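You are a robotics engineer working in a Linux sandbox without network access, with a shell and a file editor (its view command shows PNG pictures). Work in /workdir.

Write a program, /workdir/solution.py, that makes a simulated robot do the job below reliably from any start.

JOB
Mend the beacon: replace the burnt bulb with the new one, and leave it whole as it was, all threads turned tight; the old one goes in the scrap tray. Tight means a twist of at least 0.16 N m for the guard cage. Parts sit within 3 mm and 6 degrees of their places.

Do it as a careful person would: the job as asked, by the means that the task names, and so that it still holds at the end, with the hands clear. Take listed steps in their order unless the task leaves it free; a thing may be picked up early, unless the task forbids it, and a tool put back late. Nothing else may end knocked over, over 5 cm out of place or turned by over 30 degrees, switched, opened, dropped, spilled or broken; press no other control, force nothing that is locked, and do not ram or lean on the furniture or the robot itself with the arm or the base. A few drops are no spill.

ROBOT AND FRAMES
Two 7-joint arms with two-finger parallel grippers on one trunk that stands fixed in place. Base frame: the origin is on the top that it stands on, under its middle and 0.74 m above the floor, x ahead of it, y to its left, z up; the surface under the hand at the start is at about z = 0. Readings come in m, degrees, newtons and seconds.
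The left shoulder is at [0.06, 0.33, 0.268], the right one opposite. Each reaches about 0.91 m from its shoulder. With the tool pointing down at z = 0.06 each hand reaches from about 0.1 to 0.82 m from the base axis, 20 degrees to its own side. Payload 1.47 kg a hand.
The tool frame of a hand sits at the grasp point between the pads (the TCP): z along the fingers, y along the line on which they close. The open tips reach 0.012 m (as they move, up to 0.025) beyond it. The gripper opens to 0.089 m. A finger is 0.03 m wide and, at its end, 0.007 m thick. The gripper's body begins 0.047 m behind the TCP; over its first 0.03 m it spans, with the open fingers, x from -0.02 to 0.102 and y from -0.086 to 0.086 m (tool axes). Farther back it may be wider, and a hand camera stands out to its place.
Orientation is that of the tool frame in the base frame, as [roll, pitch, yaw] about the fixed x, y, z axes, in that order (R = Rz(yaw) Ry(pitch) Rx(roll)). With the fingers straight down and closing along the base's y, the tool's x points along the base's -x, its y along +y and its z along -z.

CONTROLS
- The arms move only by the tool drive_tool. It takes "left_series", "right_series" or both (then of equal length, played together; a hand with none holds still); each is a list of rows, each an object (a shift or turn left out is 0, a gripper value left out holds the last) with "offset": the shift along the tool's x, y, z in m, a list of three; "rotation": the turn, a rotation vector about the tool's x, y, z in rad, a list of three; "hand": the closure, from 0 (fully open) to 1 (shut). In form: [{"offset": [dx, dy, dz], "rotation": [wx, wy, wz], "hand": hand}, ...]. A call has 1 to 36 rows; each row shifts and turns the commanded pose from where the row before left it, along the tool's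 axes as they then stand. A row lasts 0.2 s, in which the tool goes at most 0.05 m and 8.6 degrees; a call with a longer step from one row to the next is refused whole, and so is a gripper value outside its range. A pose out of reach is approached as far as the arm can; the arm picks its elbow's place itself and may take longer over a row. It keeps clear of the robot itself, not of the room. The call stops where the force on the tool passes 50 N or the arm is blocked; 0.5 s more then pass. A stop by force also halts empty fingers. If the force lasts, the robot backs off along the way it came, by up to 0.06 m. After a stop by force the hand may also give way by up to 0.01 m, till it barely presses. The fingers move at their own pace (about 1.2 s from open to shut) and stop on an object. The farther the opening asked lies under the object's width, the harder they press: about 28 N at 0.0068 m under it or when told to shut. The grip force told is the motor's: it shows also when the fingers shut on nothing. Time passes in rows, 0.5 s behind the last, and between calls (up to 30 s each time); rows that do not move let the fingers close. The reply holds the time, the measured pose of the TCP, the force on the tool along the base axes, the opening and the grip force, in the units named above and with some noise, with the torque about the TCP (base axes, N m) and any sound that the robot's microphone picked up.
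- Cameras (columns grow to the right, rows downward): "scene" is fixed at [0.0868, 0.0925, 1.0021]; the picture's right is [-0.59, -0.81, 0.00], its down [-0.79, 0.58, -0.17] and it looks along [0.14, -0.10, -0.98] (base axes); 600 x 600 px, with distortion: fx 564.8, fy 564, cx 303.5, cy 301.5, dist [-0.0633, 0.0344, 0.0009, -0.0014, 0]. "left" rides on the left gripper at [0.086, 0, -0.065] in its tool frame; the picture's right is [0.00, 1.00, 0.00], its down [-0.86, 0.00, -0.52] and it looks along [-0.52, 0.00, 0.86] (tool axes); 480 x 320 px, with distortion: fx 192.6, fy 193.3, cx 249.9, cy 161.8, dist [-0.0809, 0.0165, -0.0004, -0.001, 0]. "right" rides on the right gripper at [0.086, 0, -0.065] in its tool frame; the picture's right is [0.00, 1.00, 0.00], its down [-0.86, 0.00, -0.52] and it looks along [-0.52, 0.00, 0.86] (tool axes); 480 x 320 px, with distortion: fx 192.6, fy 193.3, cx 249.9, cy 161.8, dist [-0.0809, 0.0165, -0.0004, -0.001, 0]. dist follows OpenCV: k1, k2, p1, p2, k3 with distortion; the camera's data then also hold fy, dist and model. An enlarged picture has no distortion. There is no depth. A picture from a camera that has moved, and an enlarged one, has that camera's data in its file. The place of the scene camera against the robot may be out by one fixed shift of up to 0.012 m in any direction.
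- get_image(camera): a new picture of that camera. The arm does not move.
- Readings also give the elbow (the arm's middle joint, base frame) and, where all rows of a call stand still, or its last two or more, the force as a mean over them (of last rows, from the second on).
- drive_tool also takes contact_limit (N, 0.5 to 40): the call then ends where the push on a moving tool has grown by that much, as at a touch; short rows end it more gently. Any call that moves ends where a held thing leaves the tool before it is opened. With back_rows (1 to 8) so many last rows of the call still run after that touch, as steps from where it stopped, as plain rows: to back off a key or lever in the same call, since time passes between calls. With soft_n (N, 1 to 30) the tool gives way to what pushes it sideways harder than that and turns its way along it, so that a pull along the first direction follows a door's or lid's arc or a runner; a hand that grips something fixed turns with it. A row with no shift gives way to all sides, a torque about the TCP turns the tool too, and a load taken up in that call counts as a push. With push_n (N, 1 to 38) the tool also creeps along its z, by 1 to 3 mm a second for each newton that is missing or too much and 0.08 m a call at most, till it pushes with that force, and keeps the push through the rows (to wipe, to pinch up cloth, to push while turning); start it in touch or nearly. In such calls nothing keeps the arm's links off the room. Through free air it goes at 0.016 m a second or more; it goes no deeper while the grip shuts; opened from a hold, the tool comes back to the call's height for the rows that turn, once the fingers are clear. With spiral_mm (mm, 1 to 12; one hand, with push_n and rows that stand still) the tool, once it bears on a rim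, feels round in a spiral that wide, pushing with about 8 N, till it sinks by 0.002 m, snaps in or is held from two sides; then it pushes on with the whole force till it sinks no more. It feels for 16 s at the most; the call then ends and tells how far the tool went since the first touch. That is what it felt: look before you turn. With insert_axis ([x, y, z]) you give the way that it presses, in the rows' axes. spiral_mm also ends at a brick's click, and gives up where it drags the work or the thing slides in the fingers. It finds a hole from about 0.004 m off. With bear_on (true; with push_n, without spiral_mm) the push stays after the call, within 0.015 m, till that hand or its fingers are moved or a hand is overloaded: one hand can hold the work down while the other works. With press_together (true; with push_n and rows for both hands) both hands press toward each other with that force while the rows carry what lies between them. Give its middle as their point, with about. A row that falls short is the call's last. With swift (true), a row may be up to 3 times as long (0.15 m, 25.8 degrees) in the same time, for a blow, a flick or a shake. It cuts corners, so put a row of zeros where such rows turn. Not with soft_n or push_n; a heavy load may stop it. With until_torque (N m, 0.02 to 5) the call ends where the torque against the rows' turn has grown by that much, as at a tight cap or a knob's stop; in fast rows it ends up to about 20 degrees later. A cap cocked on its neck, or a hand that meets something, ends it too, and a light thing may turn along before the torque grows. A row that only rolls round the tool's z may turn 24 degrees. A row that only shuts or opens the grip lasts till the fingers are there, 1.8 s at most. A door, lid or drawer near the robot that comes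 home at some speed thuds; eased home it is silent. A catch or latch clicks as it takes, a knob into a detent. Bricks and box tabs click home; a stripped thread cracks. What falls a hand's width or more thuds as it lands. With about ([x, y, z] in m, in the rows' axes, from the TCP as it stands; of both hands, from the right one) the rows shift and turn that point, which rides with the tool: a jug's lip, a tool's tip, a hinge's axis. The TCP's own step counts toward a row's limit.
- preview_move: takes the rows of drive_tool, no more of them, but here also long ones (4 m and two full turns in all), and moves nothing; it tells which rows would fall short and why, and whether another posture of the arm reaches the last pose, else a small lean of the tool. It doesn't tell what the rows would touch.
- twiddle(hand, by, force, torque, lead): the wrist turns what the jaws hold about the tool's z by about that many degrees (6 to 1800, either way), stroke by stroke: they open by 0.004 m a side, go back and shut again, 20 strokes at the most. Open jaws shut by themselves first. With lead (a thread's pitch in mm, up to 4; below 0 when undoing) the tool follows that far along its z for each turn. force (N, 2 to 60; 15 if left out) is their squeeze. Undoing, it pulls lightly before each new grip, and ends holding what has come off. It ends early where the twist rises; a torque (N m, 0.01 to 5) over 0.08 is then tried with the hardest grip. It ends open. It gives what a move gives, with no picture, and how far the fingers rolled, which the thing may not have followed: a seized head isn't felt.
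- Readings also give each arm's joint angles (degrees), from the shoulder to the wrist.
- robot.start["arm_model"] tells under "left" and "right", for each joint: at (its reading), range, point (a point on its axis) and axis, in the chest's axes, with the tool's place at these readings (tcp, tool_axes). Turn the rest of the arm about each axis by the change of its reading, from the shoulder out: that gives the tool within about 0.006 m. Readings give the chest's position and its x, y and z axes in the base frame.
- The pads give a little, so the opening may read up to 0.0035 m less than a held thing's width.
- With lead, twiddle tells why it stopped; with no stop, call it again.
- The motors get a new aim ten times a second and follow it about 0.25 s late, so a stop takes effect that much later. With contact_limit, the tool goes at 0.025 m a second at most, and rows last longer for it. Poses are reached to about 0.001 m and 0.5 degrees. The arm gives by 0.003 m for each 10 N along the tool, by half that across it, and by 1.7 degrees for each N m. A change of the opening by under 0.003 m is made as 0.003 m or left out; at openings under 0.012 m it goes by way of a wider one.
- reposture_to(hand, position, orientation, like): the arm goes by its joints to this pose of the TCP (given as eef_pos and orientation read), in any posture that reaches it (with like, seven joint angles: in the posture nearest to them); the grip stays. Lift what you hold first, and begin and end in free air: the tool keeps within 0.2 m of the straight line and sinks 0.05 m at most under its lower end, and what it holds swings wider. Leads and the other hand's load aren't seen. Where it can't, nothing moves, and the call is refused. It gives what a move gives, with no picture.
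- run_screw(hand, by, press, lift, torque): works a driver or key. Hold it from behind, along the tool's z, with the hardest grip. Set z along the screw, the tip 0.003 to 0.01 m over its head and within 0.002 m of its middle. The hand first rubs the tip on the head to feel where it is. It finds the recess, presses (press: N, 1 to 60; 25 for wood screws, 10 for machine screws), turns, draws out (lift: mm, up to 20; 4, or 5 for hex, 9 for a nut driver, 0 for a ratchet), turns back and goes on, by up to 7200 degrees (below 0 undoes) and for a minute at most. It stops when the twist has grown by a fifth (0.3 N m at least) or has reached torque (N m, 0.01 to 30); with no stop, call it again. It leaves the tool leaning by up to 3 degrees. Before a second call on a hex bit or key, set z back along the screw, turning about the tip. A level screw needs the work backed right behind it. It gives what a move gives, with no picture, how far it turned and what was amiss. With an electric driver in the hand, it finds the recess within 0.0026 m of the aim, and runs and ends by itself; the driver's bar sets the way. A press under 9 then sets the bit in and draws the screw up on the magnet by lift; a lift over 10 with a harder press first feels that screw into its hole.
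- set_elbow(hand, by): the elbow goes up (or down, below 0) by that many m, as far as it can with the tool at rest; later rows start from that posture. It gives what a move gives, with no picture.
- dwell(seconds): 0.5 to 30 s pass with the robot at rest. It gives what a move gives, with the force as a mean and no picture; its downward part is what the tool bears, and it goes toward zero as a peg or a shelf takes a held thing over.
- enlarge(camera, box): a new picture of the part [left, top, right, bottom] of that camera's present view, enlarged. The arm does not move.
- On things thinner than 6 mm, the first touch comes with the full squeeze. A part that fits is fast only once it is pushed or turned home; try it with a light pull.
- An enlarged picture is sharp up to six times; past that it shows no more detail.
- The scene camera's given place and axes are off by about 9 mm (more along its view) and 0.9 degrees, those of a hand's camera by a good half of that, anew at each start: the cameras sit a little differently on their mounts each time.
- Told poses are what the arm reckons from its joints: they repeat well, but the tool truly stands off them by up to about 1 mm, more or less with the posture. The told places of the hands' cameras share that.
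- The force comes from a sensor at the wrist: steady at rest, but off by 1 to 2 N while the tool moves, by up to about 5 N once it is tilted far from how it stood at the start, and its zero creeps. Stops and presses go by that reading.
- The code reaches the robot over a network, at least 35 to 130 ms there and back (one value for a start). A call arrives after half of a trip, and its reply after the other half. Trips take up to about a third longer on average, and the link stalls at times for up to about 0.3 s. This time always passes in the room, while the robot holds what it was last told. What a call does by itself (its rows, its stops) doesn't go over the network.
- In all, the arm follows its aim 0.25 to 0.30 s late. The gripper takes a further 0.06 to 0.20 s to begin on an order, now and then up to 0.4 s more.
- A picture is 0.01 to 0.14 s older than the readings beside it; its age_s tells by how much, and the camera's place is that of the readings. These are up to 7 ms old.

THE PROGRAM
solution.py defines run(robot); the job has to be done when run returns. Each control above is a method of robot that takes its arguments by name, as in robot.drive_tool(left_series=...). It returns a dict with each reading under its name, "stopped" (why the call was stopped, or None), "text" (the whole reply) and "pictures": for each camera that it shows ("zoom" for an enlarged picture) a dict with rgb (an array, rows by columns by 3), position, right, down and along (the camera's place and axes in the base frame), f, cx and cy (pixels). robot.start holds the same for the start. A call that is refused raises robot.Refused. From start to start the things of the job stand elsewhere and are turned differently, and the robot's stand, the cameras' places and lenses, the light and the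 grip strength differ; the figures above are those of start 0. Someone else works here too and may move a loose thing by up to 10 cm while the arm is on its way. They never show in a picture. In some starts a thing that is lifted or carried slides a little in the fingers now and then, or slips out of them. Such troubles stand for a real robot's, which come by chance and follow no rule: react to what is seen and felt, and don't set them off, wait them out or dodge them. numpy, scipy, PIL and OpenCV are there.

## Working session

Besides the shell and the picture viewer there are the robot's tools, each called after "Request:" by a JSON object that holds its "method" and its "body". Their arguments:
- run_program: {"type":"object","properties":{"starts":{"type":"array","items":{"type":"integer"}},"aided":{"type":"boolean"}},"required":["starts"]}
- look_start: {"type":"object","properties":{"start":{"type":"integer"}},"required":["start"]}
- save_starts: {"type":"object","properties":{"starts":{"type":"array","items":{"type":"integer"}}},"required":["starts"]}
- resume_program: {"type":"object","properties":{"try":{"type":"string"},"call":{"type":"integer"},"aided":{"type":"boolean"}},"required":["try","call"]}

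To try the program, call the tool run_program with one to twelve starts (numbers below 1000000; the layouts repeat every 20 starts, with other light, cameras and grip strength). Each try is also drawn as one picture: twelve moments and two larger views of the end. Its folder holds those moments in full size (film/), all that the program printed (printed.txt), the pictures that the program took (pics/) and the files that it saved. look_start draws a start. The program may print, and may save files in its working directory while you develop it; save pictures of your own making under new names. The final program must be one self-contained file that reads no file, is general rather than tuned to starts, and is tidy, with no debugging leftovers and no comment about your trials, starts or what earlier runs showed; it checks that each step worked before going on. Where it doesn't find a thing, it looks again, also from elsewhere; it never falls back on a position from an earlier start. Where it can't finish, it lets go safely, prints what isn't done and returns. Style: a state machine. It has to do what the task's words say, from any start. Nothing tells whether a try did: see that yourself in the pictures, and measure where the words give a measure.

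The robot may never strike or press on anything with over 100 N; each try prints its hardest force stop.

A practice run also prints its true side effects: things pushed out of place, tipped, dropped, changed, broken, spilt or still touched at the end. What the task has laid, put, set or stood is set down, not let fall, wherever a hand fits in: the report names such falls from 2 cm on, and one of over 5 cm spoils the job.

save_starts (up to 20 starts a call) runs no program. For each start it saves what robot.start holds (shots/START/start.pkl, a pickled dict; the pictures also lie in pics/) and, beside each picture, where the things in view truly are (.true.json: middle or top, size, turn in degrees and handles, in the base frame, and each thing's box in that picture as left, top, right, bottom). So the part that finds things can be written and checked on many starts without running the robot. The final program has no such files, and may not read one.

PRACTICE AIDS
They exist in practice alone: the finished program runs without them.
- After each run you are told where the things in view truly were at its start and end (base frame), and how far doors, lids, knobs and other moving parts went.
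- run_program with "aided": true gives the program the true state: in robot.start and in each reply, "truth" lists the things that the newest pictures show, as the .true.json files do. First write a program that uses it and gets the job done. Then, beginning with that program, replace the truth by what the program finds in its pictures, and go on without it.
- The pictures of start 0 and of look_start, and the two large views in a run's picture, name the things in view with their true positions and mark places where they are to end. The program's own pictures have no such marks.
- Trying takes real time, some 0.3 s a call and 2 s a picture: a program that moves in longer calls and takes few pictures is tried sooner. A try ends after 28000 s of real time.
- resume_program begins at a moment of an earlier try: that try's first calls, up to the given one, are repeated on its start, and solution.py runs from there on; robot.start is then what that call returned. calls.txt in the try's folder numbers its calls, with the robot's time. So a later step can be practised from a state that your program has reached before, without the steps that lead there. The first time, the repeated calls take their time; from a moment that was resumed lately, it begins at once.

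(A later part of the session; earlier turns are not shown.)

Request:
{"method": "run_program", "body": {"starts": [100,102,103,104,105,106,112,113,114,115,116,117], "aided": true}}

```text
start 100: the program ran to its end; ended at 1135 s after 556 calls; force stops 0; side effects: none; picture: runs/038_start100/film.png
truly, at the start (base frame, m): bulb middle [0.176, 0.198, 0.029], turned 89.0 degrees; beacon dome middle [0.29, 0.05, 0.095], turned -90.0 degrees; guard cage middle [0.29, 0.05, 0.106], turned -90.0 degrees; scrap tray top [0.3, -0.18, 0.004], turned -90.0 degrees; scrap tray middle [0.3, -0.18, 0.015], turned -90.0 degrees; leaflet middle [0.611, 0.071, 0.133], turned -78.0 degrees
truly, at the end (base frame, m): bulb middle [0.29, 0.05, 0.087], turned 31.0 degrees; beacon dome middle [0.29, 0.05, 0.095], turned -89.0 degrees; guard cage middle [0.29, 0.05, 0.106], turned -28.0 degrees; burnt bulb middle [0.3, -0.181, 0.019], turned 95.0 degrees; scrap tray top [0.3, -0.18, 0.004], turned -90.0 degrees; box of beacon domes middle [0.68, 0.65, 0.05], turned -87.0 degrees; box of spare seals middle [0.695, -0.585, 0.03], turned -86.0 degrees
The beacon is mended; the cage was turned to 0.29 N m.

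start 102: the program ran to its end; ended at 531 s after 272 calls; force stops 0; side effects: none; picture: runs/038_start102/film.png
truly, at the start (base frame, m): bulb middle [0.175, 0.163, 0.029], turned 152.0 degrees; beacon dome middle [0.29, 0.1, 0.095], turned -90.0 degrees; guard cage middle [0.29, 0.1, 0.106], turned -90.0 degrees; scrap tray top [0.3, -0.13, 0.004], turned -90.0 degrees; leaflet middle [0.521, 0.143, 0.133], turned -100.0 degrees; scrap tray middle [0.3, -0.13, 0.015], turned -90.0 degrees
truly, at the end (base frame, m): bulb middle [0.175, 0.163, 0.029], turned 152.0 degrees; holding collar middle [0.426, 0.282, 0.013], turned 36.0 degrees; beacon dome middle [0.18, -0.04, 0.037], turned -160.0 degrees; guard cage middle [0.34, 0.3, 0.048], turned -51.0 degrees; burnt bulb middle [0.416, -0.031, 0.015], turned -3.0 degrees; scrap tray top [0.299, -0.132, 0.004], turned -91.0 degrees; box of beacon domes middle [0.68, 0.7, 0.05], turned -87.0 degrees; box of spare seals middle [0.695, -0.535, 0.03], turned -86.0 degrees
Stopped, as neither hand can reach the burnt bulb. Not done: scrap the burnt bulb, fit the new bulb, fit the holding collar, fit the dome, fit the guard cage, tighten the cage.

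start 103: the program ran to its end; ended at 1248 s after 614 calls; force stops 0; side effects: none; picture: runs/038_start103/film.png
truly, at the start (base frame, m): bulb middle [0.405, -0.032, 0.029], turned 116.0 degrees; beacon dome middle [0.29, -0.05, 0.095], turned -90.0 degrees; guard cage middle [0.29, -0.05, 0.106], turned -90.0 degrees; scrap tray top [0.3, -0.28, 0.004], turned -90.0 degrees; scrap tray middle [0.3, -0.28, 0.015], turned -90.0 degrees; leaflet middle [0.623, -0.122, 0.133], turned -85.0 degrees
truly, at the end (base frame, m): bulb middle [0.29, -0.05, 0.087], turned 91.0 degrees; holding collar middle [0.29, -0.05, 0.075], turned -90.0 degrees; beacon dome middle [0.206, -0.576, 0.037], turned 173.0 degrees; guard cage middle [0.3, 0.16, 0.048], turned -45.0 degrees; burnt bulb middle [0.301, -0.28, 0.033], turned -90.0 degrees; scrap tray top [0.3, -0.28, 0.004], turned -90.0 degrees; box of beacon domes middle [0.68, 0.55, 0.05], turned -87.0 degrees; box of spare seals middle [0.695, -0.685, 0.03], turned -86.0 degrees
Stopped, as the dome could not be placed. Not done: fit the dome, fit the guard cage, tighten the cage.

start 104: the program ran to its end; ended at 890 s after 433 calls; force stops 0; side effects: none; picture: runs/038_start104/film.png
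truly, at the start (base frame, m): bulb middle [0.241, 0.221, 0.029], turned -78.0 degrees; beacon dome middle [0.34, 0.15, 0.095], turned -90.0 degrees; guard cage middle [0.34, 0.15, 0.106], turned -90.0 degrees; scrap tray top [0.35, -0.08, 0.004], turned -90.0 degrees; leaflet middle [0.599, 0.175, 0.133], turned -77.0 degrees; scrap tray middle [0.35, -0.08, 0.015], turned -90.0 degrees
truly, at the end (base frame, m): bulb middle [0.341, 0.15, 0.087], turned -90.0 degrees; beacon dome middle [0.339, 0.15, 0.095], turned -99.0 degrees; guard cage middle [0.34, 0.15, 0.106], turned -26.0 degrees; burnt bulb middle [0.35, -0.079, 0.033], turned -90.0 degrees; scrap tray top [0.35, -0.08, 0.004], turned -90.0 degrees
The beacon is mended; the cage was turned to 0.29 N m.

start 105: the program ran to its end; ended at 682 s after 357 calls; force stops 0; side effects: none; picture: runs/038_start105/film.png
truly, at the start (base frame, m): bulb middle [0.46, 0.185, 0.029], turned -139.0 degrees; beacon dome middle [0.34, 0.15, 0.095], turned -90.0 degrees; guard cage middle [0.34, 0.15, 0.106], turned -90.0 degrees; scrap tray top [0.35, -0.08, 0.004], turned -90.0 degrees; scrap tray middle [0.35, -0.08, 0.015], turned -90.0 degrees
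truly, at the end (base frame, m): bulb middle [0.34, 0.15, 0.087], turned -150.0 degrees; beacon dome middle [0.339, 0.15, 0.095], turned 123.0 degrees; guard cage middle [0.34, 0.15, 0.106], turned -28.0 degrees; burnt bulb middle [0.35, -0.081, 0.033], turned -90.0 degrees; scrap tray top [0.35, -0.08, 0.004], turned -90.0 degrees
The beacon is mended; the cage was turned to 0.29 N m.

start 106: the program ran to its end; ended at 644 s after 346 calls; force stops 0; side effects: none; picture: runs/038_start106/film.png
truly, at the start (base frame, m): bulb middle [0.258, 0.187, 0.029], turned 70.0 degrees; beacon dome middle [0.29, 0.0, 0.095], turned -90.0 degrees; guard cage middle [0.29, 0.0, 0.106], turned -90.0 degrees; scrap tray top [0.3, -0.23, 0.004], turned -90.0 degrees; scrap tray middle [0.3, -0.23, 0.015], turned -90.0 degrees; leaflet middle [0.588, -0.1, 0.133], turned -75.0 degrees
truly, at the end (base frame, m): bulb middle [0.29, 0.0, 0.087], turned 88.0 degrees; beacon dome middle [0.29, 0.001, 0.095], turned -89.0 degrees; guard cage middle [0.29, 0.0, 0.106], turned -88.0 degrees; burnt bulb middle [0.3, -0.231, 0.033], turned 150.0 degrees; scrap tray top [0.3, -0.23, 0.004], turned -90.0 degrees; box of beacon domes middle [0.68, 0.6, 0.05], turned -87.0 degrees; box of spare seals middle [0.695, -0.635, 0.03], turned -86.0 degrees
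The beacon is mended; the cage was turned to 0.30 N m.

start 112: the program ran to its end; ended at 913 s after 407 calls; force stops 0; side effects: none; picture: runs/038_start112/film.png
truly, at the start (base frame, m): bulb middle [0.19, 0.142, 0.029], turned 59.0 degrees; beacon dome middle [0.34, 0.15, 0.095], turned -90.0 degrees; guard cage middle [0.34, 0.15, 0.106], turned -90.0 degrees; scrap tray top [0.35, -0.08, 0.004], turned -90.0 degrees; scrap tray middle [0.35, -0.08, 0.015], turned -90.0 degrees; leaflet middle [0.538, 0.286, 0.133], turned -92.0 degrees
truly, at the end (base frame, m): bulb middle [0.34, 0.15, 0.087], turned 88.0 degrees; beacon dome middle [0.34, 0.149, 0.095], turned -86.0 degrees; guard cage middle [0.34, 0.15, 0.106], turned -85.0 degrees; burnt bulb middle [0.349, -0.087, 0.019], turned -88.0 degrees; scrap tray top [0.349, -0.089, 0.004], turned -86.0 degrees; leaflet middle [0.538, 0.286, 0.133], turned -92.0 degrees
The beacon is mended; the cage was turned to 0.29 N m.

start 113: the program ran to its end; ended at 904 s after 503 calls; force stops 0; side effects: none; picture: runs/038_start113/film.png
truly, at the start (base frame, m): bulb middle [0.208, 0.238, 0.029], turned 135.0 degrees; beacon dome middle [0.34, 0.05, 0.095], turned -90.0 degrees; guard cage middle [0.34, 0.05, 0.106], turned -90.0 degrees; scrap tray top [0.35, -0.18, 0.004], turned -90.0 degrees; scrap tray middle [0.35, -0.18, 0.015], turned -90.0 degrees; leaflet middle [0.648, 0.019, 0.133], turned -105.0 degrees
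truly, at the end (base frame, m): bulb middle [0.34, 0.05, 0.087], turned 151.0 degrees; beacon dome middle [0.34, 0.049, 0.095], turned -71.0 degrees; guard cage middle [0.34, 0.05, 0.106], turned -85.0 degrees; burnt bulb middle [0.35, -0.181, 0.033], turned -90.0 degrees; scrap tray top [0.35, -0.18, 0.004], turned -90.0 degrees; box of beacon domes middle [0.73, 0.65, 0.05], turned -87.0 degrees
The beacon is mended; the cage was turned to 0.30 N m.

start 114: the program ran to its end; ended at 924 s after 498 calls; force stops 0; side effects: none; picture: runs/038_start114/film.png
truly, at the start (base frame, m): bulb middle [0.171, 0.014, 0.029], turned -13.0 degrees; beacon dome middle [0.29, 0.1, 0.095], turned -90.0 degrees; guard cage middle [0.29, 0.1, 0.106], turned -90.0 degrees; scrap tray top [0.3, -0.13, 0.004], turned -90.0 degrees; leaflet middle [0.537, 0.235, 0.133], turned -110.0 degrees; scrap tray middle [0.3, -0.13, 0.015], turned -90.0 degrees
truly, at the end (base frame, m): beacon dome middle [0.399, 0.378, 0.037], turned 53.0 degrees; guard cage middle [0.341, 0.3, 0.048], turned -53.0 degrees; burnt bulb middle [0.299, -0.13, 0.033], turned -90.0 degrees; scrap tray top [0.3, -0.13, 0.004], turned -90.0 degrees; box of beacon domes middle [0.68, 0.7, 0.05], turned -87.0 degrees; box of spare seals middle [0.695, -0.535, 0.03], turned -86.0 degrees
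Stopped, as the dome could not be placed. Not done: fit the dome, fit the guard cage, tighten the cage.

start 115: the program ran to its end; ended at 761 s after 464 calls; force stops 0; side effects: none; picture: runs/038_start115/film.png
truly, at the start (base frame, m): bulb middle [0.418, 0.215, 0.029], turned -29.0 degrees; beacon dome middle [0.34, 0.0, 0.095], turned -90.0 degrees; guard cage middle [0.34, 0.0, 0.106], turned -90.0 degrees; scrap tray top [0.35, -0.23, 0.004], turned -90.0 degrees; scrap tray middle [0.35, -0.23, 0.015], turned -90.0 degrees; leaflet middle [0.657, -0.131, 0.133], turned -79.0 degrees
truly, at the end (base frame, m): bulb middle [0.34, -0.001, 0.087], turned 31.0 degrees; beacon dome middle [0.34, 0.0, 0.095], turned -91.0 degrees; guard cage middle [0.34, 0.0, 0.106], turned -85.0 degrees; burnt bulb middle [0.35, -0.231, 0.033], turned -120.0 degrees; scrap tray top [0.35, -0.23, 0.004], turned -90.0 degrees; scrap tray middle [0.35, -0.23, 0.015], turned -90.0 degrees; leaflet middle [0.657, -0.131, 0.133], turned -79.0 degrees
The beacon is mended; the cage was turned to 0.30 N m.

start 116: the program ran to its end; ended at 922 s after 524 calls; force stops 0; side effects: none; picture: runs/038_start116/film.png
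truly, at the start (base frame, m): bulb middle [0.173, 0.122, 0.029], turned 135.0 degrees; beacon dome middle [0.29, 0.1, 0.095], turned -90.0 degrees; guard cage middle [0.29, 0.1, 0.106], turned -90.0 degrees; scrap tray top [0.3, -0.13, 0.004], turned -90.0 degrees; scrap tray middle [0.3, -0.13, 0.015], turned -90.0 degrees; leaflet middle [0.604, 0.163, 0.133], turned -82.0 degrees
truly, at the end (base frame, m): bulb middle [0.29, 0.1, 0.087], turned 147.0 degrees; beacon dome middle [0.291, 0.1, 0.095], turned -13.0 degrees; guard cage middle [0.29, 0.1, 0.106], turned -31.0 degrees; burnt bulb middle [0.299, -0.13, 0.033], turned -90.0 degrees; scrap tray top [0.3, -0.13, 0.004], turned -90.0 degrees; box of beacon domes middle [0.68, 0.7, 0.05], turned -87.0 degrees; box of spare seals middle [0.695, -0.535, 0.03], turned -86.0 degrees
The beacon is mended; the cage was turned to 0.36 N m.

start 117: the program ran to its end; ended at 1357 s after 557 calls; force stops 0; side effects: none; picture: runs/038_start117/film.png
truly, at the start (base frame, m): bulb middle [0.284, 0.219, 0.029], turned -114.0 degrees; beacon dome middle [0.29, 0.05, 0.095], turned -90.0 degrees; guard cage middle [0.29, 0.05, 0.106], turned -90.0 degrees; scrap tray top [0.3, -0.18, 0.004], turned -90.0 degrees; scrap tray middle [0.3, -0.18, 0.015], turned -90.0 degrees; leaflet middle [0.621, -0.045, 0.133], turned -86.0 degrees
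truly, at the end (base frame, m): bulb middle [0.29, 0.051, 0.087], turned -91.0 degrees; beacon dome middle [0.29, 0.049, 0.095], turned -59.0 degrees; guard cage middle [0.29, 0.05, 0.106], turned -28.0 degrees; burnt bulb middle [0.299, -0.18, 0.033], turned -90.0 degrees; scrap tray top [0.3, -0.18, 0.004], turned -90.0 degrees; box of beacon domes middle [0.68, 0.65, 0.05], turned -87.0 degrees; box of spare seals middle [0.695, -0.585, 0.03], turned -86.0 degrees
The beacon is mended; the cage was turned to 0.29 N m.
```

```bash
cd /workdir; ls; ls dev; wc -l src/*.py; ls tries 2>/dev/null | tail -30
```

```text
dev
log.txt
my
pics
runs
shots
solution.py
src
start0
D.json
X.pkl
_resume.py
ba.py
brief.sh
build.sh
cal.pkl
collect.py
drops.py
e1.py
e10.py
e11.py
e2.py
e3.py
e4.py
e5.py
e6.py
e7.py
e8.py
e9.py
ed.py
flip.py
harness.py
mini.py
mk.sh
models.py
odd.py
p1.py
p2.py
p3.py
p4.py
p5.py
plib.py
rect.py
resume.sh
sheet.py
show.py
t0.py
t1.py
t10.py
t11.py
t12.py
t13.py
t14.py
t15.py
t16.py
t17.py
t18.py
t19.py
t2.py
t20.py
t21.py
t3.py
t4.py
t5.py
t6.py
t7.py
t8.py
t9.py
vlib.py
xlib.py
  104 src/a_geometry.py
  192 src/b_shapes.py
  253 src/c_vision.py
  267 src/d_bench.py
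  217 src/e_arm.py
  192 src/f_plan.py
  491 src/g_job.py
 1716 total
```

```bash
cd /workdir; cat src/g_job.py
```

```text
# ---------------------------------------------------------------- the job

TIGHT, TIGHTEN_TO = 0.2, 0.28       # N m: the least twist that is accepted for the cage, and that aimed at
STROKE, MAX_STROKES = 112, 9        # the wrist turns this far to either side
MAX_MOVES, MAX_UPSETS, MAX_HANDOVERS = 45, 12, 10
LOOKOUTS = np.array([(0.3, 0.08, 0), (0.42, 0.3, 0), (0.3, -0.15, 0), (0.45, 0.05, 0), (0.3, 0.5, 0), (0.3, -0.4, 0)])


class Goal(enum.Enum):
    TABLE, TRAY, SOCKET, TIGHTEN = range(4)


class Job:
    """The state machine: each state is a method that returns the next state, or None at the end."""

    def __init__(self, robot):
        self.bench = Bench()
        self.pilot, self.idle = (Pilot(Arm(robot, side), self.bench) for side in ("left", "right"))
        self.part, self.goal = None, None       # the move in hand
        self.hold, self.place = None, None      # the part's pose in the fingers, and where it is to be set down
        self.doubted = {}                       # parts that have to be looked for, with the poses to try first
        self.twist = None                       # reached on the cage since it was last set on its thread
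        self.retakes = 0                        # tries left to set down a burnt bulb that has fallen into the tray
        self.moves = self.upsets = self.handovers = self.balks = 0
        self.reviewed, self.trouble = False, None

    @property
    def arm(self):
        return self.pilot.arm

    def run(self):
        state = self.survey
        while state:
            try:
                state = state()
            except Interrupted as reason:
                state = self.upset(reason)

    # ---- getting to know the bench

    def survey(self):
        """Finds the beacon and measures the camera's place by it."""
        bench = self.bench
        self.idle.park()
        for _ in range(3):
            if self.locate_flat(bench.beacon, range(-180, 0, 6)):
                for part in (bench.burnt, bench.collar, bench.dome, bench.cage):
                    part.pose = bench.socket(part.seat)
                if self.calibrate():
                    return self.take_stock
        return self.give_up("the beacon was not found")

    def calibrate(self):
        """Measures the camera's mount and the beacon's pose from four sides; gives whether the views agree."""
        arm, centre, views = self.arm, self.bench.socket(0.04)[:3, 3], []
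        for k, wrist in enumerate(np.copysign(1, arm.wrist) * np.array([135, 45, -45, -135])):
            pose = hand_pose(centre + (0.16, 0.21)[k % 2] * UP, 0)
            pose = pose @ turned("z", arm.turn_to(pose)[1] - wrist) @ frame((0, (0.03, -0.03)[k // 2], 0))
            if self.pilot.go(stops([(0, pose)])):
                views.append(arm.look(centre, 0.11))
        likeness, mount, pose = self.bench.calibrate(views) if len(views) > 2 else (0, None, None)
        if likeness > SURE:
            arm.mount, arm.beacon = mount, pose
            self.bench.place_beacon(pose)
        return likeness > SURE

    def take_stock(self):
        """Finds the tray, the new bulb and the leaflet before anything is taken apart."""
        bench = self.bench
        self.locate_flat(bench.leaflet, range(-135, -44, 4), (0, -0.12, 0))
        if not self.locate_flat(bench.tray, range(0, 180, 6)):
            return self.give_up("the scrap tray was not found")
        self.doubted[bench.bulb] = None
        return self.decide

    def locate_flat(self, thing, yaws, side=(0, 0, 0)):
        """Looks for a thing until two views agree, the later from above the point `side` of its frame."""
        lookouts, pose = list(LOOKOUTS), thing.pose
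        for _ in range(len(lookouts) + 3):
            if pose is None and not lookouts:
                break
            if self.pilot.stand_over(lookouts.pop(0) if pose is None else apply(pose, side)):
                likeness, found = self.bench.find_flat(self.arm.look(), thing, yaws)
                agreed = likeness > SURE and pose is not None and apart(found[:3, 3], pose[:3, 3]) < 0.015
                pose = found if likeness > LIKELY else None
                if agreed:
                    thing.pose = pose
                    return True
        return False

    def tray_stayed(self):
        """Looks whether the tray below the hand is where it was; if not, it is found again."""
        tray = self.bench.tray
        likeness, pose = self.bench.find_flat(self.arm.look(), tray, range(0, 180, 6))
        stayed = likeness > LIKELY and apart(pose[:3, 3], tray.pose[:3, 3]) < 0.015
        if not stayed:
            self.locate_flat(tray, range(0, 180, 6))
        return stayed

    def search(self):
        """Looks for the part where it is expected, then round there, then all over the bench."""
        bench, part = self.bench, self.part
        expected, part.pose = self.doubted[part], None
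        centre = bench.socket()[:3, 3] if expected is None else part.middle(expected)
        spots = [(centre, 0.15)] * (expected is not None)
        spots += [(spot, None) for spot in sorted(LOOKOUTS, key=lambda spot: apart(spot, centre))]
        for spot, half in spots:
            likeness, pose = 0, None
            for guess in self.guesses(spot, half, expected) if self.pilot.stand_over(spot) else []:
                if likeness < SURE or (likeness < PLAIN and apart(part.middle(pose), part.middle(guess[1])) > 0.03):
                    likeness, pose = best([(likeness, pose), self.verify(*guess)])[0]
            if likeness > SURE:
                bench.note(part, pose)
                del self.doubted[part]
                if part is bench.burnt:
                    self.locate_flat(bench.tray, range(0, 180, 6))
                return self.decide
        return self.give_up(f"the {part.name} was not found")

    def guesses(self, spot, half, expected):
        """The likeness and pose of the things near the spot that may be the part, the likeliest first."""
        def glance(pose):
            part.pose = pose
            guess, part.pose = bench.confirm(self.arm.look(part.middle(), 0.07), part), None
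            return guess

        bench, part = self.bench, self.part
        view = self.arm.look(spot, half) if half else self.arm.look()
        found = [glance(expected)] if half and part.points(expected)[:, 2].min() < 0.02 else []
        for tilts in ([0], [part.lying, 180]):
            if not any(likeness > SURE for likeness, _ in found):
                found += [glance(pose) for _, pose in bench.candidates(view, part, spot, half or 0.3, tilts)]
        return [guess for guess in best(found, 4) if guess[0] > LIKELY]

    def verify(self, likeness, pose):
        """Looks at what may be the part from two sides, unless it plainly stands on the table."""
        if not (likeness > PLAIN and tilt(pose) < 5 and pose[2, 3] < 0.006):
            views = self.pilot.two_views(self.part.middle(pose))
            if views:
                likeness, pose = self.bench.pinpoint(views, self.part, pose)
        return likeness * (self.part.points(pose)[:, 2].min() > -0.007), pose

    # ---- choosing the next move

    def decide(self):
        if self.trouble:
            return self.retire
        if self.doubted:
            self.part = next(iter(self.doubted))
            return self.search
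        move = self.next_move()
        if move is None:
            return self.retire if self.reviewed else self.review
        self.moves += 1
        self.part, self.goal = move
        self.retakes -= self.goal is Goal.TRAY
        return self.approach if self.moves <= MAX_MOVES else self.give_up(f"the {self.part.name} could not be placed")

    def next_move(self):
        """The part to take next and its goal, or None when the job is done."""
        bench = self.bench
        wanted, stack = [bench.bulb, bench.collar, bench.dome, bench.cage], bench.stack()
        if stack != wanted[:len(stack)]:
            return stack[-1], Goal.TRAY if stack[-1] is bench.burnt else Goal.TABLE
        if stack == wanted and bench.on_thread() and (self.twist is None or bench.seated(bench.cage)):
            if self.twist is None or self.twist < TIGHT:
                return bench.cage, Goal.TIGHTEN
        elif stack and not bench.seated(stack[-1]):
            return stack[-1], Goal.SOCKET
        if self.retakes > 0 or not bench.in_tray(bench.burnt):
            return bench.burnt, Goal.TRAY
        return None if stack == wanted else (wanted[len(stack)], Goal.SOCKET)

    def doubt(self, part, pose=None):
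        """Has the part looked for before the next move."""
        self.doubted[part] = part.pose if pose is None else pose
        return self.decide

    def change_arm(self):
        """Hands the work to the other arm."""
        self.handovers += 1
        if self.handovers > MAX_HANDOVERS or not self.pilot.stand_down():
            return self.give_up(f"neither hand can reach the {self.part.name}")
        self.pilot, self.idle = self.idle, self.pilot
        if self.arm.beacon is not None:
            self.bench.place_beacon(self.arm.beacon)
        elif not (self.pilot.stand_over(self.bench.socket()[:3, 3]) and self.arm.look() and self.calibrate()):
            return self.change_arm
        return self.decide

    # ---- taking a part

    def approach(self):
        """Goes over the part and looks, until the hand stands right for where the part now is."""
        arm, bench, part = self.arm, self.bench, self.part
        arm.set_opening(part.width + GAP)
        if self.goal is Goal.TRAY and not self.pilot.choose(closeups(bench.tray.pose[:3, 3] + 0.05 * UP)):
            return self.change_arm
        for looks in range(5):
            grasp = self.pilot.choose(grasps(part, part.pose, self.goal is not Goal.TRAY), part)
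            if grasp is None:
                return self.make_room
            if looks and within(arm.aim, grasp.hover, 0.008, 12):
                arm.move(grasp.hover)
                self.place = grasp.pose
                return self.descend
            arm.follow(self.pilot.route(grasp.hover))
            likeness, pose = bench.confirm(arm.look(part.middle(), 0.065), part)
            if likeness < SURE:
                break
            bench.note(part, pose)
        return self.doubt(part)

    def make_room(self):
        """The part cannot be taken: the other arm tries, or a part in the way is moved, or it is pushed clear."""
        bench, part, pilot = self.bench, self.part, self.pilot
        self.balks += 1
        if self.balks % 2 and np.isfinite(list(map(pilot.appraiser(part), grasps(part, part.pose, True)))).any():
            return self.change_arm
        if part is bench.burnt and bench.in_tray(part):
            return self.decide
        for other in bench.parts:
            if other is not part and not bench.on_beacon(other) and apart(other.middle(), part.middle()) < 0.13:
                where, other.pose = other.pose, None
                freed, other.pose = pilot.choose(grasps(part, part.pose, True), part), where
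                if freed and pilot.choose(grasps(other, where, True), other):
                    self.part, self.goal = other, Goal.TABLE
                    return self.approach
        return self.shove

    def shove(self):
        """Pushes the part along the table with the shut fingers; one that stands on its head is thereby laid over."""
        arm, part = self.arm, self.part
        arm.set_opening(0.0)
        start = None if self.bench.seated(part) else self.pilot.go(self.pilot.shoves(part))
        if start is None:
            return self.change_arm
        push = (part.middle() - start.pose[:3, 3]) * (1, 1, 0)
        push += SHOVE * unit(push)
        if arm.feel(start.pose, 4, 0.005):
            self.pilot.blocked.append(start.pose)
        else:
            arm.feel(shifted(start.pose, push), 6, 0.003)
        arm.back_off(STANDOFF)
        return self.doubt(part, shifted(part.pose, 0.7 * push))

    def descend(self):
        """Brings the open jaws round the part, and shuts them if it is still there."""
        arm, bench, part = self.arm, self.bench, self.part
        if arm.feel(self.place, 5, 0.005):
            self.pilot.blocked.append(self.place)
            return self.withdraw
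        if self.goal is Goal.TIGHTEN:
            return self.tighten
        if not bench.on_beacon(part):
            likeness, pose = bench.between_jaws(arm.look(part.middle(), 0.06), part)
            if likeness < LIKELY + 0.1 or apart(part.middle(pose), part.middle()) > 0.004:
                return self.withdraw
        self.hold = inverse(arm.pose) @ part.pose
        self.hold[1, 3] -= part.middle(self.hold)[1]
        if part is bench.cage and bench.on_thread():
            return self.unscrew
        return self.lift if arm.squeeze(part.width) else self.withdraw

    def withdraw(self):
        """Leaves the part where it is, to look for it anew."""
        self.arm.set_opening(self.part.width + GAP)
        self.arm.back_off(STANDOFF)
        return self.doubt(self.part)

    def regrip(self, wrist):
        """Takes a new grip on the cage, at the same height, with the wrist at this angle; gives whether it holds."""
        arm, height = self.arm, self.arm.pose[2, 3]
        arm.set_opening(self.part.width + GAP)
        arm.roll(wrist - arm.wrist, height - arm.pose[2, 3])
        arm.tare()
        return arm.squeeze(self.part.width)

    def unscrew(self):
        """Undoes the cage stroke by stroke until a light pull finds it free."""
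        arm, rise = self.arm, self.part.pose[2, 3] - self.part.seat
        for _ in range(MAX_STROKES):
            if not self.regrip(-STROKE):
                break
            lead = np.clip(THREAD + 0.5 * MM - rise, 0, PITCH * STROKE / 180)
            arm.roll(2 * STROKE, lead, 12)
            rise += lead
            if rise > THREAD:
                start = arm.aim
                if not arm.feel(shifted(start, 0.006 * UP), 8, 0.001):
                    return self.lift
                arm.move(start)
        return self.withdraw

    def lift(self):
        """Draws the part out and up, and looks how it sits in the fingers."""
        arm, bench, part = self.arm, self.bench, self.part
        was, inside, start = part.pose, bench.on_beacon(part), arm.aim
        part.pose = None
        rise = bench.top() + 0.015 - part.points(arm.pose @ self.hold)[:, 2].min() if inside else 0
        if arm.feel(shifted(start, max(rise, 0.03) * UP), 12, 0.005):
            arm.feel(start, 15)
            part.pose = was
            return self.withdraw
        self.balks = 0
        if part is bench.cage:
            self.twist = None
        elif part is bench.burnt:
            self.retakes = 3
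        self.see_hold()
        return self.carry

    def see_hold(self, half=0.06):
        """Measures the part's pose in the fingers; gives the view if the part was made out in it."""
        view = self.arm.look(self.part.middle(self.arm.pose @ self.hold) - 0.01 * UP, half)
        likeness, hold = self.bench.in_hand(view, self.part, self.hold)
        self.hold = hold if likeness > LIKELY else self.hold
        self.pilot.load = self.part.points(self.hold)
        return view if likeness > LIKELY else None

    # ---- setting it down

    def carry(self):
        """Carries the part over its goal. One that sits askew in the fingers is first stood on the table."""
        arm, bench, part = self.arm, self.bench, self.part
        if self.goal is Goal.SOCKET and tilt(self.hold) < 174:
            self.goal = Goal.TABLE
        hover, home_yaw = LOWEST_FLIGHT, None
        if self.goal is Goal.SOCKET:
            spots = [(0, bench.socket(part.seat)[:3, 3])]
            hover, home_yaw = max(bench.top() + 0.03, hover), bearing(bench.beacon.pose[:3, 0])
        elif self.goal is Goal.TRAY:
            spots = [(0, apply(bench.tray.pose, 0.004 * UP))]
        else:
            spots = parking_spots(arm, bench, (arm.aim[:3, 3] + bench.socket()[:3, 3]) / 2, self.pilot.blocked)
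        option = self.pilot.go(self.pilot.placings(part, self.hold, spots, hover, home_yaw), part)
        if option:
            self.place = option.pose @ self.hold
            return self.aim_off
        if self.goal is Goal.TABLE:
            return self.give_up(f"there is no place to set the {part.name} down")
        self.goal = Goal.TABLE
        return self.carry

    def aim_off(self):
        """Looks at the held part and at its goal once more, as either may have moved on the way."""
        arm, bench, part = self.arm, self.bench, self.part
        view = self.see_hold(0.075)
        if angle_between((arm.aim @ self.hold)[:3, 2], self.place[:3, 2]) > 4:
            return self.retry_carry
        if self.goal is Goal.SOCKET and view:
            bench.sight_beacon(view, (part.shape, arm.pose @ self.hold))
            self.place[:3, 3] = bench.socket(part.seat + THREAD * (part is bench.cage))[:3, 3]
        elif self.goal is Goal.SOCKET:
            self.goal = Goal.TABLE
            return self.carry
        elif self.goal is Goal.TRAY and tilt(arm.aim) > 160 and not self.tray_stayed():
            return self.retry_carry
        return self.lower

    def retry_carry(self):
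        self.moves += 1
        return self.carry if self.moves <= MAX_MOVES else self.give_up(f"the {self.part.name} could not be placed")

    def lower(self):
        """Lowers the part until it is felt to rest at its place; on the socket's rim it feels round for the way in."""
        arm, part, socket = self.arm, self.part, self.goal is Goal.SOCKET
        slack = 0.003 if socket and part is self.bench.cage else 0.006

        def lacking():
            return (arm.pose @ self.hold - self.place)[2, 3]

        for _ in range(3):
            target = shifted(arm.aim, (self.place - arm.aim @ self.hold)[:3, 3])
            arm.move(at_height(target, arm.aim[2, 3]))
            touched = lacking() > 0.02 and arm.feel(shifted(target, 0.016 * UP), 3)
            touched = touched or arm.feel(shifted(target, -0.008 * UP), 3, 0.001)
            if touched and lacking() > slack:
                arm.feel_round() if socket else self.see_hold()
            if touched and lacking() < slack:
                return self.release
            arm.move(shifted(arm.aim, 0.004 * UP))
        return self.back_out

    def back_out(self):
        """The part does not go down: it is taken elsewhere, and what is in its way is looked at."""
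        bench, arm = self.bench, self.arm
        self.pilot.blocked.append(self.place @ inverse(self.hold))
        arm.feel(shifted(arm.aim, max(0.03, bench.top() + 0.015 - (arm.pose @ self.hold)[2, 3]) * UP), 12, 0.005)
        if self.goal is Goal.SOCKET and bench.stack():
            self.doubt(bench.stack()[-1])
        self.goal = Goal.TABLE
        return self.retry_carry

    def release(self):
        """Lets go, backs off, and looks whether the part stayed where it was set."""
        arm, bench, part = self.arm, self.bench, self.part
        bench.note(part, arm.pose @ self.hold)
        if self.goal is Goal.TRAY:
            self.retakes = 0
        self.pilot.load = np.zeros((0, 3))
        arm.set_opening(part.width + GAP)
        arm.back_off(STANDOFF)
        return self.check

    def check(self):
        likeness, pose = self.bench.confirm(self.arm.look(self.part.middle(), 0.065), self.part)
        if likeness < SURE:
            return self.doubt(self.part)
        self.bench.note(self.part, pose)
        return self.decide

    def tighten(self):
        """Runs the cage down stroke by stroke, then turns it on in small steps until the twist is enough."""
        arm, self.twist = self.arm, 0.0
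        for _ in range(MAX_STROKES):
            if self.twist > TIGHT or not self.regrip(STROKE):
                break
            if arm.roll(-2 * STROKE, step=12, push_n=4, until_torque=0.12):
                for _ in range(20):
                    arm.roll(-4 if self.twist < TIGHT else -2)
                    self.twist = arm.twist
                    if self.twist > TIGHTEN_TO:
                        break
        self.part.pose = shifted(self.part.pose, (arm.pose - self.place)[2, 3] * UP)
        arm.set_opening(self.part.width + GAP)
        arm.back_off(STANDOFF)
        return self.check

    def review(self):
        """Looks once more whether the burnt bulb is in the tray."""
        self.part, self.reviewed = self.bench.burnt, True
        if self.pilot.go(closeups(self.part.middle())) and self.tray_stayed():
            return self.check
        return self.doubt(self.part)

    # ---- when things go wrong, and the end

    def upset(self, reason):
        """Gives the state that follows an interrupted move."""
        self.upsets += 1
        if self.upsets > MAX_UPSETS + 3:
            return self.report
        return self.recover if self.upsets != MAX_UPSETS else self.give_up(str(reason))

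    def recover(self):
        """Gets the hand up and free; a part that is no longer held has to be found again."""
        arm, part = self.arm, self.part
        if arm.holds() and part.pose is None:
            arm.move(shifted(arm.aim, 0.03 * UP), 0.01)
            self.goal = Goal.TABLE
            self.see_hold()
            return self.carry
        if part is not None and part not in self.doubted:
            self.doubt(part, arm.pose @ self.hold if part.pose is None else None)
            self.pilot.load = np.zeros((0, 3))
            arm.set_opening(part.width + GAP)
        arm.move(shifted(arm.aim, 0.05 * UP), 0.01)
        return self.decide if self.bench.tray.pose is not None else self.survey

    def give_up(self, reason):
        """Gives the state that leads to a safe stop: a held part is first carried to the table, if that can be."""
        first, self.trouble, self.goal = not self.trouble, self.trouble or reason, Goal.TABLE
        if not self.arm.holds():
            return self.retire
        return self.carry if first else self.set_down_here

    def set_down_here(self):
        self.arm.feel(at_height(self.arm.aim, 0.02), 3)
        return self.release

    def retire(self):
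        self.pilot.park()
        return self.report

    def report(self):
        bench = self.bench
        if not self.trouble:
            print(f"The beacon is mended; the cage was turned to {self.twist:.2f} N m.")
            return None
        known = bench.beacon.pose is not None
        left = [] if known and bench.tray.pose is not None and bench.in_tray(bench.burnt) else ["scrap the burnt bulb"]
        swapped = bench.seated(bench.bulb)
        left += [f"fit the {part.name}" for part in bench.parts[1:] if not (swapped and bench.seated(part))]
        left += ["tighten the cage"] * ((self.twist or 0) < TIGHT)
        print(f"Stopped, as {self.trouble}. Not done: {', '.join(left) or 'the last check'}.")
        return None


def run(robot):
    Job(robot).run()
```

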